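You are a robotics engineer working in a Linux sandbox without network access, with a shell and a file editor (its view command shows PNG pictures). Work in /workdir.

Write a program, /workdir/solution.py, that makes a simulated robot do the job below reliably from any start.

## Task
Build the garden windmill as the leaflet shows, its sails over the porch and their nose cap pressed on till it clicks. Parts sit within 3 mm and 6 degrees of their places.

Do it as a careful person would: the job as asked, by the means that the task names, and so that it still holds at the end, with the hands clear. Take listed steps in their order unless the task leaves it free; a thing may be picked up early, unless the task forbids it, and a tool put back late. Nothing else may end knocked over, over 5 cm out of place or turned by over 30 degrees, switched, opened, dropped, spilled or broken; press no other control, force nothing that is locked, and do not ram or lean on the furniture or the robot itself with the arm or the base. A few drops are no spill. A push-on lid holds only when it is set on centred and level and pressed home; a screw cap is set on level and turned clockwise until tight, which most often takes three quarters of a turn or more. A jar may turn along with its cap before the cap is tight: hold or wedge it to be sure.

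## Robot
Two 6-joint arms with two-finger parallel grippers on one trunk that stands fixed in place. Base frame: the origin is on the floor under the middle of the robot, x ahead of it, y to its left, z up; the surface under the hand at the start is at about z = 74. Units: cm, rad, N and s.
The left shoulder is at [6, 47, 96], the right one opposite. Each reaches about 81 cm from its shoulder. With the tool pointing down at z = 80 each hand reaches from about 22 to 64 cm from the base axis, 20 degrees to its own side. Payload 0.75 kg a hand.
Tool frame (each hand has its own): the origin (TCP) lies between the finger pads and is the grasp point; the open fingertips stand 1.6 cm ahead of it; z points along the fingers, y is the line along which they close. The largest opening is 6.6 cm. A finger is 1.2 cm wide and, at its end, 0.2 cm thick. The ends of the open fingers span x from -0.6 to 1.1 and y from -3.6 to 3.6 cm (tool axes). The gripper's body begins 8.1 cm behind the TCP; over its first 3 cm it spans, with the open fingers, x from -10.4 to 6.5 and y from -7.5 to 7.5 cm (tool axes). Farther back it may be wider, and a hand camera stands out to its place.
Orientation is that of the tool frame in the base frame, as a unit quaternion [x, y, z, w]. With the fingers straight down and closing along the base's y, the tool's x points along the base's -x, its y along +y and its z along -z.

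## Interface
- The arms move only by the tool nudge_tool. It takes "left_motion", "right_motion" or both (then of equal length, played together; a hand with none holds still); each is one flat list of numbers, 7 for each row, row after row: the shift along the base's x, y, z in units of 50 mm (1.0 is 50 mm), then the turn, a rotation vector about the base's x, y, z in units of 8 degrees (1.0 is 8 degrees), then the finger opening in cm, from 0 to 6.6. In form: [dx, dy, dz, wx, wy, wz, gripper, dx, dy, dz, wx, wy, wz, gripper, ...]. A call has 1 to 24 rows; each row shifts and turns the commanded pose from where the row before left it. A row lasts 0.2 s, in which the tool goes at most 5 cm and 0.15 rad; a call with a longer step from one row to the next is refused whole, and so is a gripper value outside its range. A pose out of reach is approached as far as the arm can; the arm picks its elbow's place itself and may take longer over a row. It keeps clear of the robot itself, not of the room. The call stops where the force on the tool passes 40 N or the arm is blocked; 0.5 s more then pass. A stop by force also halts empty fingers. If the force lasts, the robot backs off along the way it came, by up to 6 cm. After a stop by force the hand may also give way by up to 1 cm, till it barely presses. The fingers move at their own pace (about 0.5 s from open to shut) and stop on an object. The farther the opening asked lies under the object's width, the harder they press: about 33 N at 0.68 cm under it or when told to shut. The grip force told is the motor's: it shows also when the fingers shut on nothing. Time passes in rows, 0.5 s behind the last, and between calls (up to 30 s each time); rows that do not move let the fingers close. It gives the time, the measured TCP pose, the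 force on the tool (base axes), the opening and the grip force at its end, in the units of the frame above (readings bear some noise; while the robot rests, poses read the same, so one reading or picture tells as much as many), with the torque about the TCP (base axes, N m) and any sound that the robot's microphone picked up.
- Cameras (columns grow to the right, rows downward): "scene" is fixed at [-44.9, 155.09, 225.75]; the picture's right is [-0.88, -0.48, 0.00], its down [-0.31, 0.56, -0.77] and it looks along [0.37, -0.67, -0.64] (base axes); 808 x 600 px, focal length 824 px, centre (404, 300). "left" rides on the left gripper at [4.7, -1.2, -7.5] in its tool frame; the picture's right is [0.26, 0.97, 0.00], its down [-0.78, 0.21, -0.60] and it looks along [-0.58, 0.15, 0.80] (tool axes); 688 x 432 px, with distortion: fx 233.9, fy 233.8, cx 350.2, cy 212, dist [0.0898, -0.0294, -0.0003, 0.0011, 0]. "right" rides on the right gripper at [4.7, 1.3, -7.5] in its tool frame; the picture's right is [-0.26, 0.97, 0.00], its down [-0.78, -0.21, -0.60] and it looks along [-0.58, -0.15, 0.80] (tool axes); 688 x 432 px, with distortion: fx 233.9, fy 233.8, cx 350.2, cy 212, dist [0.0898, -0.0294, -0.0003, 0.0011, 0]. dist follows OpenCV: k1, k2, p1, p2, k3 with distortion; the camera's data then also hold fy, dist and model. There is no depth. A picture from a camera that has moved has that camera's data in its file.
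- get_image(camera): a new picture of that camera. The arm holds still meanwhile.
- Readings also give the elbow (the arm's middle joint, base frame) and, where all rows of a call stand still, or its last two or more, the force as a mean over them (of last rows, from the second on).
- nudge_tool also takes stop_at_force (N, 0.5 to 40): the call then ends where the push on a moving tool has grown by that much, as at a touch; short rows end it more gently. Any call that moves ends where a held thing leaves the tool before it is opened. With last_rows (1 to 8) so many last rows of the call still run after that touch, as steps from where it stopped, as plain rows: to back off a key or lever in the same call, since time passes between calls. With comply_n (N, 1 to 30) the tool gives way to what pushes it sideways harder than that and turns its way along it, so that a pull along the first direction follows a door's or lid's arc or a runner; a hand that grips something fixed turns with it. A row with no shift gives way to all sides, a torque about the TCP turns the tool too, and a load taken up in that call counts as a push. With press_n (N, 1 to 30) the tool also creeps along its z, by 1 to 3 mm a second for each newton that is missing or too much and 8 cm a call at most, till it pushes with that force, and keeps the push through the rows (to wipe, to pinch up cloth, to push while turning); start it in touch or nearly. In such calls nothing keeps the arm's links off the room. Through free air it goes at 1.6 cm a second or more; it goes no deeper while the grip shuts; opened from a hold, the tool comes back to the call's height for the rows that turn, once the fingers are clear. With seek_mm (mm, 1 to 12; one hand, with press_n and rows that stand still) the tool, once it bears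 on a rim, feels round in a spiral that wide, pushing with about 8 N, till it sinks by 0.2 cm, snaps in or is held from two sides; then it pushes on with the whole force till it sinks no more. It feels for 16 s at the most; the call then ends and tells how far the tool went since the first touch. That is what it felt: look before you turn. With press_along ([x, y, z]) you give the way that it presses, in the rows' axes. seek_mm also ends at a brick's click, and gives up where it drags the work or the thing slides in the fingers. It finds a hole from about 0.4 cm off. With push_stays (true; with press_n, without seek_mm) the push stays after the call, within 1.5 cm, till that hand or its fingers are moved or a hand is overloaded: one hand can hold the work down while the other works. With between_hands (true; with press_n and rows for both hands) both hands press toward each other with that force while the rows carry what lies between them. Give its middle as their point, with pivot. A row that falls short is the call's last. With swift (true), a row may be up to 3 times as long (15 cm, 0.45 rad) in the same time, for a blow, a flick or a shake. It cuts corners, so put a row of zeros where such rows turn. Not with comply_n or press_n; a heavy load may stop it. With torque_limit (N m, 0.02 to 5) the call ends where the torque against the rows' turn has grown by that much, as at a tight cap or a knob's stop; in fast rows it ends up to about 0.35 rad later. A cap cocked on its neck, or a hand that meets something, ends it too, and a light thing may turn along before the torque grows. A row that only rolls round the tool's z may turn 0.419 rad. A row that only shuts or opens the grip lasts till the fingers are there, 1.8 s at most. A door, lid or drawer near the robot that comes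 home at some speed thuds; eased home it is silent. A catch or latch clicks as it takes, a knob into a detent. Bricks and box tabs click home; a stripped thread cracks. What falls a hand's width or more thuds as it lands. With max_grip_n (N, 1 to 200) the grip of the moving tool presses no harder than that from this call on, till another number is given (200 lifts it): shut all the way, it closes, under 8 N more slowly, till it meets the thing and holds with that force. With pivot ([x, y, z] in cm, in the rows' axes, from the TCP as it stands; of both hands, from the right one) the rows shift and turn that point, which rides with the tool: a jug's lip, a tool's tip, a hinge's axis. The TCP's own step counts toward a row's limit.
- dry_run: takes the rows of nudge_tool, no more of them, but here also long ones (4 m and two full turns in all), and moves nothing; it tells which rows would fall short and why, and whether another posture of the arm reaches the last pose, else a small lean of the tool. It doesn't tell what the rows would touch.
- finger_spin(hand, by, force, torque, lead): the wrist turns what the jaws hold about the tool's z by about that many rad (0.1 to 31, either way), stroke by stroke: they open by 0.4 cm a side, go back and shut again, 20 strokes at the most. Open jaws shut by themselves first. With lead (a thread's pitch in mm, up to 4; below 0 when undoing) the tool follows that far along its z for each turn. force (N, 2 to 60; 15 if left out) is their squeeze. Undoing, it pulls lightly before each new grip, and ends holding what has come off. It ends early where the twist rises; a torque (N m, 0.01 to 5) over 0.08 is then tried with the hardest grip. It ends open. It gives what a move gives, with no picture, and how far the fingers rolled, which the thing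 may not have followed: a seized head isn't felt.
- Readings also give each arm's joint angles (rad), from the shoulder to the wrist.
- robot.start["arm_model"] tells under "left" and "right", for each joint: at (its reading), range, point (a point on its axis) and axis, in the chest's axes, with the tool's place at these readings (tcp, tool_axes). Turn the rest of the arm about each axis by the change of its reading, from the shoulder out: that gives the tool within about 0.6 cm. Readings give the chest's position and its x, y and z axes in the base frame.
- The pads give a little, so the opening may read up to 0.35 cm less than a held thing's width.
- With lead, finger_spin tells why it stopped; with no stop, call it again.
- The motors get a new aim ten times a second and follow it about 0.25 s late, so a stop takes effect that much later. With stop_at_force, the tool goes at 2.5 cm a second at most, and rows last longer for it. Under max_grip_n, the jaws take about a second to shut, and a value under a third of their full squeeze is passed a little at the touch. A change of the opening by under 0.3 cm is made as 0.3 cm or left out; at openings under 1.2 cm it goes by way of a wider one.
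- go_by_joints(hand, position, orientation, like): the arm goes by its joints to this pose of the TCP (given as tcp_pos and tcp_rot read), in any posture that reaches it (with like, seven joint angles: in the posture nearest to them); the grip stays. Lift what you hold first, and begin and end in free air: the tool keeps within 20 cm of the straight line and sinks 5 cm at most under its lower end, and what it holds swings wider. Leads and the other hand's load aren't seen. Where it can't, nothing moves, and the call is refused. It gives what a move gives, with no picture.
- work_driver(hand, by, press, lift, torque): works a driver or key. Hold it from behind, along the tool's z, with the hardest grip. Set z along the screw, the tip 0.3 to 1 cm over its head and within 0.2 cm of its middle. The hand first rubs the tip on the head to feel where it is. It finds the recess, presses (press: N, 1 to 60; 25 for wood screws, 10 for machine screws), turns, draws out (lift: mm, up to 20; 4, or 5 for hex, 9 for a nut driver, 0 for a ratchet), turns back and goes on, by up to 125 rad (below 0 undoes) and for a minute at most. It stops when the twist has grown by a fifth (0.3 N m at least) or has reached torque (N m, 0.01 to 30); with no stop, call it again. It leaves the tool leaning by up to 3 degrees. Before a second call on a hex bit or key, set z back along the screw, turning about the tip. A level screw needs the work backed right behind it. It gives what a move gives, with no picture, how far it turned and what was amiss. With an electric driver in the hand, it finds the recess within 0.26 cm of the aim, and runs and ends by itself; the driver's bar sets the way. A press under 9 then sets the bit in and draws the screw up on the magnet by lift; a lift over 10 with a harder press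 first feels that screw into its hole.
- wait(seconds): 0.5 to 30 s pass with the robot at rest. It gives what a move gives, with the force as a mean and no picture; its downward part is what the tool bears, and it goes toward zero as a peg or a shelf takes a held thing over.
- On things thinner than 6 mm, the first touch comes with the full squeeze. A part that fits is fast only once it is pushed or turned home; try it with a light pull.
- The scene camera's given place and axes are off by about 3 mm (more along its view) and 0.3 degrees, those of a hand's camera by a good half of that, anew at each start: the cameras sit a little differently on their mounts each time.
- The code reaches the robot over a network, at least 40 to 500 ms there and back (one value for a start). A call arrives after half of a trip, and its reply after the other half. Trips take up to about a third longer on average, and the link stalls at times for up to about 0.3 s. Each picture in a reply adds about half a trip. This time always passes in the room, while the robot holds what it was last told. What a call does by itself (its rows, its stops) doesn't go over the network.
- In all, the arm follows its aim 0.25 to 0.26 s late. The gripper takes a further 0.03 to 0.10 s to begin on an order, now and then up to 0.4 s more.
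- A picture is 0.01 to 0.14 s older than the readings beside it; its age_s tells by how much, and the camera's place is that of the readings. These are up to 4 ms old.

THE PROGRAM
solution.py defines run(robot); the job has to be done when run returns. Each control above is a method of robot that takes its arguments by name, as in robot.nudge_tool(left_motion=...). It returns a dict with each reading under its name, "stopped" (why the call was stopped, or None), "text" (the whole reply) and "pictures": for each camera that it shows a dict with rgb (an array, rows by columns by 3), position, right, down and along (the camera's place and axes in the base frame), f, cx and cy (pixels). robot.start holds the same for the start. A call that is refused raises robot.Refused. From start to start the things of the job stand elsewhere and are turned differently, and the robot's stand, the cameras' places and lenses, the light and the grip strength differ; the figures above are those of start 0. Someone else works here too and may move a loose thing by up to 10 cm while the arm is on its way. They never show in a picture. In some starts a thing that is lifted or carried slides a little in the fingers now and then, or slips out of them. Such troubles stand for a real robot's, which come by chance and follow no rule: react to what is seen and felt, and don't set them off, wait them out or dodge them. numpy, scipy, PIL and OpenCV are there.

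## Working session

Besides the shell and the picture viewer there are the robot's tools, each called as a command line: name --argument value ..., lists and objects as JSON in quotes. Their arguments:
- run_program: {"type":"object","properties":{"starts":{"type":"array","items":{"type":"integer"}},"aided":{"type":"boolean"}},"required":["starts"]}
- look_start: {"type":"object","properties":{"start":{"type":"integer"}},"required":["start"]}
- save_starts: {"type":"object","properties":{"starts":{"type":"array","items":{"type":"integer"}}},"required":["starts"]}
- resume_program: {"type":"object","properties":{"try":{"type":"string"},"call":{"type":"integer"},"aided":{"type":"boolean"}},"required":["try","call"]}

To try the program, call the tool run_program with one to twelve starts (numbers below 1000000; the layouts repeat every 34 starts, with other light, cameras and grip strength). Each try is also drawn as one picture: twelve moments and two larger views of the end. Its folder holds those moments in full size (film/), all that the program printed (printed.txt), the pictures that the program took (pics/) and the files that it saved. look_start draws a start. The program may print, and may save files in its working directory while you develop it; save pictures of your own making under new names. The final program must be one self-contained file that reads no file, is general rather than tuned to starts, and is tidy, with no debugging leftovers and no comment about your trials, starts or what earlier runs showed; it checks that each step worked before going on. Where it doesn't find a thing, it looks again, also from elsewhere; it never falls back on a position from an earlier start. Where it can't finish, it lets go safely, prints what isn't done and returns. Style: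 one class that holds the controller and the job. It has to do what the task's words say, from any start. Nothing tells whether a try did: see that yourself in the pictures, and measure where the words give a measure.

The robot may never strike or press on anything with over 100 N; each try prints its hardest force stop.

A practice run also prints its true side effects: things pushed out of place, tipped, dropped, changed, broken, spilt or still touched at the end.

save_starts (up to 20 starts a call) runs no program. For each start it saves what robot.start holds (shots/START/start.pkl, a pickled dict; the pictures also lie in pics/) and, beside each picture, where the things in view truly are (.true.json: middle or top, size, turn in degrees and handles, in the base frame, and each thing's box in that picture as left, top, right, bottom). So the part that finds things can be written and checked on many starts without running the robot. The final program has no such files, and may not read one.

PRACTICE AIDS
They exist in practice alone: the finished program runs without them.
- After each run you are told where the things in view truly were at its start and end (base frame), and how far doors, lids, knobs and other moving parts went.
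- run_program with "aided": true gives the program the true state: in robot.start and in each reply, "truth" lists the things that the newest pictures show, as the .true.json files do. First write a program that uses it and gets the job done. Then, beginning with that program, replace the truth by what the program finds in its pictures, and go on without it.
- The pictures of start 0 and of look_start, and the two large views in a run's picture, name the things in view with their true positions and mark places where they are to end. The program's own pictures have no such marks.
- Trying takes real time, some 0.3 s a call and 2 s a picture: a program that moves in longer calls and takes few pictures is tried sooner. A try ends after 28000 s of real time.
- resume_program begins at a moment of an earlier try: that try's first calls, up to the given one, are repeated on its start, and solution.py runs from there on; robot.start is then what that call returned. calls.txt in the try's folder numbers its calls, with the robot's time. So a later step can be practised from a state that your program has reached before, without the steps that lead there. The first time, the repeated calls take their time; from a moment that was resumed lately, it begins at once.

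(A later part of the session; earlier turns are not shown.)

```bash
cd /workdir; cat src/e_belief.py
```

```text
# ---------------------------------------------------------------- the job

def seat_on(base, pose, rim, lead=np.eye(4), aside=(0, 0), yields=False, play=(0.03, 0.03, 0.015, 0.002, 0.002, 0.016)):
    """A part's place on another.

    The part comes in against the z of `lead`, which are axes on it, from a start that may lie aside, and may first
    touch `rim` short of its place. A base that yields tips under a light push. `play` is how loosely the part sits.
    """
    return Bag(on=base, pose=pose, rim=rim, lead=lead, start=np.r_[aside, rim + 2], yields=yields, play=play)


def spot_at(pose):
    return seat_on(None, pose, 0.1, level_axes(pose), play=(0.3, 0.3, 0.02, 0.002, 0.002, 0.05))


STOREYS = ["large", "medium", "small"]
SAILS = ["cream", "red"]
FIXTURES = ["rack", "block", "leaflet"]
FITTINGS = ["porch", "finial"] + RAILINGS
STEPS = ["porch", "deck"] + RAILINGS + STOREYS + ["floor", "shaft", "roof", "cream", "red", "nose", "finial"]
SEATS = dict(
    porch=seat_on("foot", move(0, -5.775, 1.42), 0.5, aside=(0, -1.8), play=(0.05, 0.05, 0.015, 0.002, 0.002, 0.025)),
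    deck=seat_on("foot", move(z=5.8), 1.4), large=seat_on("deck", move(z=1.8), 1.4),
    medium=seat_on("large", move(z=4.4), 1.4), small=seat_on("medium", move(z=4.2), 1.4),
    floor=seat_on("small", move(z=4.0), 1.4),
    shaft=seat_on("floor", move(0, 2.85, 2.6) @ spin(X, np.pi / 2), 0.8, move(0, -0.8, 3.5) @ spin(X, -np.pi / 2),
                  play=(0.05, 0.05, 0.02, 0.006, 0.01, 0.015)),
    roof=seat_on("floor", move(z=1.8), 1.6, play=(0.06, 0.06, 0.02, 0.003, 0.003, 0.012)),
    cream=seat_on("shaft", move(z=7.6), 3.3, yields=True, play=(0.03, 0.03, 0.08, 0.03, 0.03, 0.03)),
    red=seat_on("shaft", upright(0, 0, 8.8, np.pi / 2), 2.1, yields=True, play=(0.03, 0.03, 0.08, 0.03, 0.03, 0.04)),
    finial=seat_on("roof", move(0, -0.1, 3.0), 1.1, play=(0.05, 0.05, 0.03, 0.03, 0.03, 0.03)),
    nose=seat_on("shaft", move(z=10.0), 0.9, yields=True, play=(0.03, 0.03, 0.05, 0.02, 0.02, 0.02)),
    **{name: seat_on("deck", spin(Z, k * np.pi / 4) @ move(0, -7.7, 0.8), 0.77, yields=True,
                     play=(0.025, 0.025, 0.015, 0.02, 0.002, 0.008)) for k, name in enumerate(RAILINGS)})
HOLDERS = dict(
    shaft=seat_on("block", move(z=0.6), 2.6, play=(0.05, 0.05, 0.02, 0.01, 0.01, 0.02)),
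    finial=seat_on("block", move(0, -5.5, 0.9), 1.1, play=(0.05, 0.05, 0.03, 0.03, 0.03, 0.03)),
    **{name: seat_on("rack", place, 0.7, play=(0.05, 0.03, 0.02, 0.01, 0.005, 0.01))
       for name, place in zip(RAILINGS, RACK_PLACES)})
LOOKALIKES = dict(foot=4, deck=2, porch=2, floor=2, roof=2, large=2, medium=2, small=2)
SEARCH_ORDER = ["red", "leaflet", "deck", "rack", "cream", "floor", *STOREYS, "roof", "block", "porch", "finial", "nose"]
OUTLOOKS = ((30, 13, -15, -5), (40, 13, -15, 4), (50, 14, -18, 17), (52, 38, -15, 15), (42, 42, -15, 3), (30, 42, -15, -5))
YARD = solid_set([(lathe(12, (21, 0), (21, 9)), "slab")], 50)
SCRAPE = np.array([1, 1, 8])
DRAG = 8.0
PATIENCE = 12
FOUND = 0.25
SURE = 0.47
DETOUR = 2.0
STAND_OFF = 3.5
LIFT = 3.5
SLIP = (0.3, 0.03, 0.3, 0.03, 0.15, 0.02)
NUDGE = (0.5, 0.5, 0.02, 0.002, 0.002, 0.12)
JOLT = (0.4, 0.4, 0.3, 0.08, 0.08, 0.1)

ARM_DOUBTS = dict(base=(0.35, 0.35, 0.35, 0.007, 0.007, 0.007), offsets=(0.015, 0.015, 0.015, 0.045, 0.04, 0.045),
                  mount=(0.17, 0.17, 0.35, 0.003, 0.003, 0.003), sway=(0.025, 0.025, 0.025, 0.002, 0.002, 0.002))
ON_TABLE = (1.5, 1.5, 0.02, 0.002, 0.002, 0.2)


class Windmill:
    """The controller and the job."""

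    def __init__(self, robot):
        self.robot = robot
        self.random = np.random.default_rng(0)
        self.parts, self.arms, self.reversible, self.table = {}, {}, {}, None
        self.unsure, self.failures, self.reviewed, self.sited, self.snapped = [], [], None, False, False
        names = [(hand, kind) for hand in HANDS for kind in ARM_DOUBTS] + ["foot"] + STEPS + FIXTURES
        self.slots = {name: slice(6 * k, 6 * k + 6) for k, name in enumerate(names)}
        self.doubt = np.zeros((6 * len(names), 6 * len(names)))
        for hand in HANDS:
            joints = np.delete(robot.start["arm_model"][hand]["at"], 2) * JOINT_SIGNS[hand]
            mount = inv(SHOULDERS[hand] @ joint_frames(joints)[-1]) @ camera_pose(robot.start["pictures"][hand])
            self.arms[hand] = Bag(base=SHOULDERS[hand], offsets=np.zeros(6), mount=mount, sway=np.eye(4),
                                  told_mount=mount, joints=joints, aim=joints, in_step=False, parked=False,
                                  opening=WIDEST, width=WIDEST, load=None, grip=None, origin=None, push=np.zeros(6))
        self.doubt_arms()

    # ------------------------------------------------------------ what is believed to be where

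    def doubt_arms(self):
        for hand in HANDS:
            for kind, spread in ARM_DOUBTS.items():
                self.tie((hand, kind), np.diag(np.square(spread)))

    def tie(self, name, noise, source=None):
        """Makes the error of a state that of `source`, a linear map of all errors, plus noise."""
        slot = self.slots[name]
        source = np.zeros((6, len(self.doubt))) if source is None else source
        shared = source @ self.doubt
        self.doubt[slot], self.doubt[:, slot] = shared, shared.T
        self.doubt[slot, slot] = shared @ source.T + noise

    def loosen(self, name, spread, axes=np.eye(4)):
        """Allows that a part, with what rests on it, has moved by about this much, in axes given from its own."""
        root = np.zeros((len(self.doubt), 6))
        for other in self.pile(name):
            root[self.slots[other]] = adjoint(inv(self.pose_of(other)) @ self.pose_of(name) @ axes) * spread
        self.doubt += root @ root.T

    def pile(self, name):
        """A part and all that rests on it."""
        return [name] + [top for other, part in self.parts.items() if part.on == name for top in self.pile(other)]

    def pass_to(self, name, hand):
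        """Takes a part to ride with this hand from now on, or with none."""
        part, pose, motion = self.parts[name], self.pose_of(name), self.part_motion(name)
        self.arms[hand or part.hand].load = hand and name
        if hand:
            pose, motion = inv(self.camera(hand)) @ pose, motion - self.hand_motion(hand, pose)
            part.on = part.seat = None
        part.pose, part.hand = pose, hand
        self.tie(name, 0, motion)

    def enter(self, name, pose, spread, on=None, axes=np.eye(4)):
        """Takes a part to be at this pose, resting on another part or else on the table."""
        source = adjoint(inv(pose) @ self.pose_of(on)) @ self.part_motion(on) if on else None
        self.parts[name] = Bag(model=MODELS[name], pose=pose, hand=None, on=on, seat=None)
        self.tie(name, 0, source)
        self.loosen(name, spread, axes)

    def set_down(self, name, pose, spread):
        """Takes a part to rest at about this pose, on the table or on or against a pair of sails that lies there."""
        corners = apply(pose, MODELS[name].corners)
        sole = corners[corners[:, Z] < corners[:, Z].min() + 0.05]
        on, level, heights = None, 0, np.array([0.39, 0.6, 1.2])
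        for sails in self.parts.keys() & SAILS if name in ("finial", "nose") else ():
            probes = np.r_[sole.mean(0)[:2], TABLE - 0.1] + np.outer(heights, UP)
            away = distance_to(MODELS[sails].bulk, apply(inv(self.pose_of(sails)), probes))
            if away.min() < 1.5:
                on, level = sails, max(level, *heights * (away < 0.05))
        self.enter(name, shifted(pose, (TABLE + level - sole[:, Z].min()) * UP),
                   (spread, spread, 0.2 if on else 0.02, 0.002, 0.002, 0.08), axes=inv(pose) @ move(*sole.mean(0)))
        self.parts[name].on = on

    def chain(self, name):
        """A part and those that bear it, as far as they sit in seats."""
        return [name] + (self.chain(self.parts[name].on) if self.parts[name].seat else [])

    def seat(self, name, seat):
        """Takes a part to sit in a seat, as loosely as that lets it."""
        self.enter(name, self.seat_pose(seat), seat.play, seat.on, seat.lead)
        self.parts[name].seat = seat

    def mounted(self, name):
        return name in self.parts and self.parts[name].seat is SEATS.get(name, False)

    def settle(self):
        """Takes the parts of the mill to have sunk back into their seats after a touch, where their play lets them lie."""
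        seats = {name: self.parts[name].seat for name in self.pile("foot") if self.parts[name].seat}
        offs = [self.off_seat(name, seat) * (1, 1, 0, 0, 0, 1) for name, seat in seats.items()]
        for (name, seat), off in zip(seats.items(), offs):
            self.seat(name, seat)
            self.parts[name].pose = self.entry(seat) @ twist(np.clip(off / seat.play, -1.5, 1.5) * seat.play) @ inv(seat.lead)

    def seat_pose(self, seat):
        return self.pose_of(seat.on) @ seat.pose if seat.on else seat.pose

    def entry(self, seat):
        """Axes at the end of a part's way into a seat; z points back along that way."""
        return self.seat_pose(seat) @ seat.lead

    def off_seat(self, name, seat):
        """The twist by which a part lies off a seat, in the axes of its entry."""
        return untwist(inv(self.entry(seat)) @ self.pose_of(name) @ seat.lead)

    def entered(self, name, seat):
        """Whether a part is at least part of the way into a seat."""
        off = self.off_seat(name, seat)
        return length(off[:2]) < 0.5 and length(off[3:]) < 0.2 and -0.5 < off[Z] < seat.rim + 0.4

    def upset_of(self, name):
        """The part at the bottom of those that bear this one, and how it may have been disturbed."""
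        base = self.chain(name)[-1]
        return {base: (JOLT if self.parts[base].on else NUDGE, level_axes(self.pose_of(base)))}

    def set_joints(self, hand, joints):
        """Notes a new posture; the part of the arm's error that depends on posture fades with the change."""
        arm, slot = self.arms[hand], self.slots[hand, "sway"]
        kept = np.exp(-length(joints - arm.joints) / 0.6)
        arm.joints, arm.sway = joints, twist(kept * untwist(arm.sway))
        self.tie((hand, "sway"), (1 - kept ** 2) * np.diag(np.square(ARM_DOUBTS["sway"])),
                 kept * np.eye(len(self.doubt))[slot])

    def tool(self, hand, joints=None):
        arm = self.arms[hand]
        return arm.base @ joint_frames((arm.joints if joints is None else joints) + arm.offsets)[-1] @ arm.sway

    def camera(self, hand, joints=None):
        return self.tool(hand, joints) @ self.arms[hand].mount

    def joints_for(self, hand, tool):
        arm = self.arms[hand]
        return solve_joints(inv(arm.base) @ tool @ inv(arm.sway)) - arm.offsets

    def pose_of(self, name):
        """A part's pose in the base frame; that of a held part is kept from the hand's camera."""
        part = self.parts[name]
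        return self.camera(part.hand) @ part.pose if part.hand else part.pose

    def hand_motion(self, hand, pose):
        """How all errors move a pose that rides with the hand's camera, in that pose's axes."""
        arm, motion, into = self.arms[hand], np.zeros((6, len(self.doubt))), inv(pose)
        for kind, axes in (("base", arm.base), ("sway", self.tool(hand)), ("mount", self.camera(hand))):
            motion[:, self.slots[hand, kind]] = adjoint(into @ axes)
        motion[:, self.slots[hand, "offsets"]] = joint_motion(arm.joints + arm.offsets, inv(arm.base) @ pose)
        return motion

    def part_motion(self, name):
        """How all errors move a part, in its own axes."""
        hand = self.parts[name].hand
        motion = self.hand_motion(hand, self.pose_of(name)) if hand else np.zeros((6, len(self.doubt)))
        motion[:, self.slots[name]] = np.eye(6)
        return motion

    def correct(self, motion, information, pull):
        """The Kalman update for evidence about the twist that `motion` maps the errors to."""
        shared = self.doubt @ motion.T
        gain = shared @ inv(np.eye(len(motion)) + information @ motion @ shared)
        self.doubt -= gain @ information @ shared.T
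        self.doubt = (self.doubt + self.doubt.T) / 2
        steps = (gain @ pull).reshape(-1, 6)
        for name, step, change in zip(self.slots, steps, twist(steps)):
            if name in self.parts:
                self.parts[name].pose = self.parts[name].pose @ change
            elif isinstance(name, tuple):
                arm, kind = vars(self.arms[name[0]]), name[1]
                arm[kind] = arm[kind] + step if kind == "offsets" else arm[kind] @ change

    # ------------------------------------------------------------ seeing

    def snap(self, hand):
        """A new picture from a hand's camera, with the fingers masked."""
        arm = self.arms[hand]
        view = develop(self.robot.get_image(camera=hand)["pictures"][hand])
        self.set_joints(hand, solve_joints(inv(SHOULDERS[hand]) @ view.pose @ inv(arm.told_mount)))
        view.hand, view.joints, view.pose, view.whole = hand, arm.joints, self.camera(hand), view.free.copy()
        view.jaws, arm.view = self.jaws(view.pose), view
        for corners in (FINGER, KNUCKLE):
            for jaw in np.split(jaw_points(corners, arm.width), 2):
                blank_out(view, view.free, apply(inv(arm.mount), jaw), 5)
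        return view

    def jaws(self, camera):
        """All four fingers as bodies, in a camera's axes."""
        return [(JAW, inv(camera) @ self.tool(hand) @ np.diag([1, side, 1, 1]) @ move(y=arm.width / 2))
                for hand, arm in self.arms.items() for side in (1, -1)]

    def recall(self, view):
        """Puts the belief about an arm into the posture in which it took this picture."""
        self.set_joints(view.hand, view.joints)
        view.pose = self.camera(view.hand)

    def scene(self, view, thing, pose, but=None):
        """A thing at this pose and, behind it in the list, the parts that may overlap it in the picture."""
        into = inv(view.pose)
        bodies = [(thing, into @ pose)]
        bodies += [(part.model, into @ self.pose_of(name)) for name, part in self.parts.items() if name != but]
        bodies += view.jaws
        boxes = [project(view, apply(at, solids.corners)) for solids, at in bodies]
        return [body for body, corners in zip(bodies, boxes)
                if (corners.min(0) <= boxes[0].max(0)).all() and (corners.max(0) >= boxes[0].min(0)).all()]

    def scene_of(self, view, name):
        return self.scene(view, MODELS[name], self.pose_of(name), name)

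    def observe(self, view, name, guess=None, upset=None):
        """Fits a part to a picture and, if it is found there, learns from it. Gives the fit or None.

        An upset is a spread and axes by which the part may have moved; it counts if the picture clearly says so.
        """
        view.pose, pose = self.camera(view.hand), self.pose_of(name)
        if self.parts[name].hand == view.hand:
            view = changed(view, free=view.whole)
        motion = self.part_motion(name) - self.hand_motion(view.hand, pose)
        noise = self.fit_noise(view, self.parts[name].model, pose)
        spread, bodies = motion @ self.doubt @ motion.T + noise, self.scene_of(view, name)
        if guess is None:
            fit = fit_body(view, bodies, spread, self.random)
        else:
            fit = fit_body(view, [(self.parts[name].model, guess)], 100 * noise, self.random)
            fit.pull += fit.information @ untwist(inv(pose) @ view.pose @ guess)
        moved, first = 0, fit
        for scale in (0.3, 1, 1) if upset else ():
            root = adjoint(upset[1]) * upset[0] * scale
            other = fit_body(view, bodies, spread + root @ root.T, self.random)
            if other and other.quality > 0.32 and (not fit or support(other) > 1.25 * support(fit) + 2):
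                fit, moved = other, scale
        part = self.parts[name]
        if upset and (part.hand or part.on) and fit and fit.quality <= FOUND:
            jump = far_fit(view, bodies, spread, upset, 2 * fit.quality * support(fit) + 10, self.random)
            if jump is not None:
                self.trace("jump", name, untwist(inv(upset[1]) @ jump @ upset[1]))
                part.pose = part.pose @ jump
                self.loosen(name, np.multiply(upset[0], 2), inv(jump) @ upset[1])
                return self.observe(view, name)
        if moved:
            self.trace("upset", name, moved, fit.step, support(fit), first and support(first))
            self.loosen(name, np.multiply(upset[0], moved), upset[1])
        if fit:
            fit.found = fit.quality > FOUND
            if fit.found:
                damping = inv(np.eye(6) + fit.information @ noise)
                self.correct(motion, damping @ fit.information, damping @ fit.pull)
        return fit

    def look(self, hand, **upsets):
        """Takes a picture and learns from every part in it, the largest first and those that may have moved last."""
        view, ranks = self.snap(hand), {}
        for name, part in self.parts.items():
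            points = apply(inv(view.pose) @ self.pose_of(name), part.model.bulk.points)
            pixels = project(view, points)
            pixels = pixels[lookup(view.whole if part.hand else view.free, pixels) > 0]
            if len(pixels) > 2 and name != "leaflet" and length(points).min() < 45:
                ranks[name] = bool(upsets.keys() & self.chain(name)), name not in upsets, -length(np.ptp(pixels, axis=0))
        view.fits = {name: self.observe(view, name, upset=upsets.get(name)) for name in sorted(ranks, key=ranks.get)}
        view.found = [name for name, fit in view.fits.items() if fit and fit.found]
        return view

    def pin(self, motion, off, spread):
        """Learns that a twist, believed to be `off`, is in fact nil within this spread."""
        information = np.diag(np.power(spread, -2.0))
        self.correct(motion, information, -information @ off)

    @staticmethod
    def fit_noise(view, thing, pose):
        """The error that a fit keeps however many edges it has, from blur and flaws of the model."""
        sight = place_of(inv(pose) @ view.pose) - thing.middle
        across = 0.004 + 0.1 * length(sight) / view.f
        noise = np.diag(np.repeat([across ** 2, (0.001 + 0.7 * across / thing.radius) ** 2], 3))
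        noise[:3, :3] += np.outer(sight, sight) * (0.7 * across / thing.radius) ** 2
        return adjoint(move(*thing.middle)) @ noise @ adjoint(move(*thing.middle)).T

    def mark_claimed(self, views, under=()):
        """Marks what known parts account for; those named as `under` count as ground to stand on."""
        for view in views:
            view.pose, view.unclaimed, view.ground = self.camera(view.hand, view.joints), view.free.copy(), view.wood.copy()
            for name, part in self.parts.items():
                mask = np.ones_like(view.free) if name in under else view.unclaimed
                for corners, _ in part.model.bulk.shapes:
                    blank_out(view, mask, apply(inv(view.pose) @ self.pose_of(name), corners), 1)
                for paint in np.unique(part.model.paints, axis=0) if name in under else ():
                    like = likeness(view, view.tone[mask == 0], paint, np.float32(1))
                    view.ground[mask == 0] = np.maximum(view.ground[mask == 0], like)

    def on_table(self, points, margin=0.5):
        return (np.abs(apply(inv(self.table), points)) < TABLE_HALF - margin)[..., :2].all(-1)

    def locate(self, views, thing, allowed, rests=(np.eye(4),), slack=1.5):
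        """The best place for a thing by colours and edges, or None if there is no good one."""
        best = None
        for rest in rests:
            for rank, found in enumerate(search(views, thing, rest, self.random, allowed)):
                if rank >= (4 if best and best.merit > SURE else 10):
                    break
                root = adjoint(inv(rest)) * (0.3, 0.3, 0.15, 0.01, 0.01, 0.02 + 0.2 / thing.radius) * slack
                fits = [fit_body(view, self.scene(view, thing, found.pose), root @ root.T, self.random)
                        for view in found.views if found.score > 0.01]
                found.fits, found.rest = [fit for fit in fits if fit], rest
                if found.fits:
                    counts = np.array([len(fit.weights) for fit in found.fits])
                    found.quality = counts @ [fit.quality for fit in found.fits] / (20 + counts.sum())
                    found.merit = found.quality + 0.5 * found.score
                    self.trace("cand", thing.key, place_of(found.pose)[:2], yaw_of(found.pose) / DEG, found.score, found.quality, rest[Z, Z])
                    if found.merit > (best.merit if best else 0.27):
                        best = found
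        if best:
            step = max(best.fits, key=lambda fit: fit.quality * fit.weights.sum()).step
            best.pose = standing(stance_of(best.pose @ twist(step) @ inv(best.rest))) @ best.rest
        return best

    def learn_from(self, views, names):
        """Learns from pictures of a round that the arms have just ended."""
        for view in views:
            self.recall(view)
            for name in names:
                self.observe(view, name)
        for view in views:
            self.recall(self.arms[view.hand].view)

    def face_right_way(self, views, name):
        """Turns the belief about a nearly symmetric part the way the colours say, and notes if they leave doubt."""
        turns = LOOKALIKES[name]
        ways, misses = spin(Z, np.arange(turns) * 2 * np.pi / (turns * MODELS[name].turns)), 0
        for view in views:
            view.pose = self.camera(view.hand, view.joints)
            (thing, pose), *others = self.scene_of(view, name)
            misses += mismatches(view, [[(thing, pose @ way)] + others for way in ways], apply(pose, thing.corners))
        self.relabel(name, ways[misses.argmin()])
        self.reversible[name] = np.diff(np.sort(misses))[0] < 90
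        self.trace("facing", name, misses - misses.min())

    def relabel(self, name, turn):
        """Gives a part new axes, as where a turn leaves it the same."""
        self.parts[name].pose = self.parts[name].pose @ turn
        self.tie(name, 0, adjoint(inv(turn)) @ np.eye(len(self.doubt))[self.slots[name]])

    def anchor_cameras(self, views):
        """Finds the foot with each hand's camera, which sets the arms' geometry roughly right."""
        self.mark_claimed(views)
        sightings = []
        for hand in HANDS:
            finds = [self.locate([view], MODELS["foot"], ahead, slack=3) for view in views if view.hand == hand]
            found = max(filter(None, finds), key=lambda found: found.merit * len(found.fits[0].weights) ** 0.3)
            sightings.append((found.views[0], inv(found.views[0].pose) @ found.pose))
        pose = sightings[0][0].pose @ sightings[0][1]
        for _ in range(2):
            self.doubt_arms()
            self.enter("foot", standing(stance_of(pose)), np.multiply(ON_TABLE, (4, 4, 1, 1, 1, 1)))
            for view, seen in sightings:
                self.recall(view)
                quarters = round((yaw_of(pose) - yaw_of(view.pose @ seen)) / (np.pi / 2))
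                self.observe(view, "foot", seen @ spin(Z, quarters * np.pi / 2))
            self.learn_from(views, ["foot"])
            pose = self.pose_of("foot")
        self.mark_claimed(views)
        self.table = find_table(views)

    def discover(self, views, name, allowed):
        """Looks for a thing in the pictures and enters it anew, with whatever sits on it."""
        seats = {other: seat for other, seat in HOLDERS.items() if seat.on == name and other != "finial"}
        known = dict(self.parts)
        if name in known:
            seats = {other: known[other].seat for other in self.pile(name)[1:] if self.chain(other)[-1] == name}
        self.parts = {other: part for other, part in known.items() if other not in (name, *seats)}
        self.mark_claimed(views, under=SAILS if name in ("finial", "nose") else ())
        found = self.locate(views, laden(name, seats), allowed, [np.eye(4), *TOPPLED.get(name, [])],
                            6 if name == "leaflet" else 1.5)
        self.parts = known
        if found:
            self.set_down(name, found.pose, 3 if name == "leaflet" else 0.3)
            if name in LOOKALIKES and not seats:
                self.face_right_way(found.views, name)
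            for other, seat in seats.items():
                self.seat(other, seat)
            self.learn_from(found.views, [name, *seats])
        return found

    def trace(self, *what):
        pass
```

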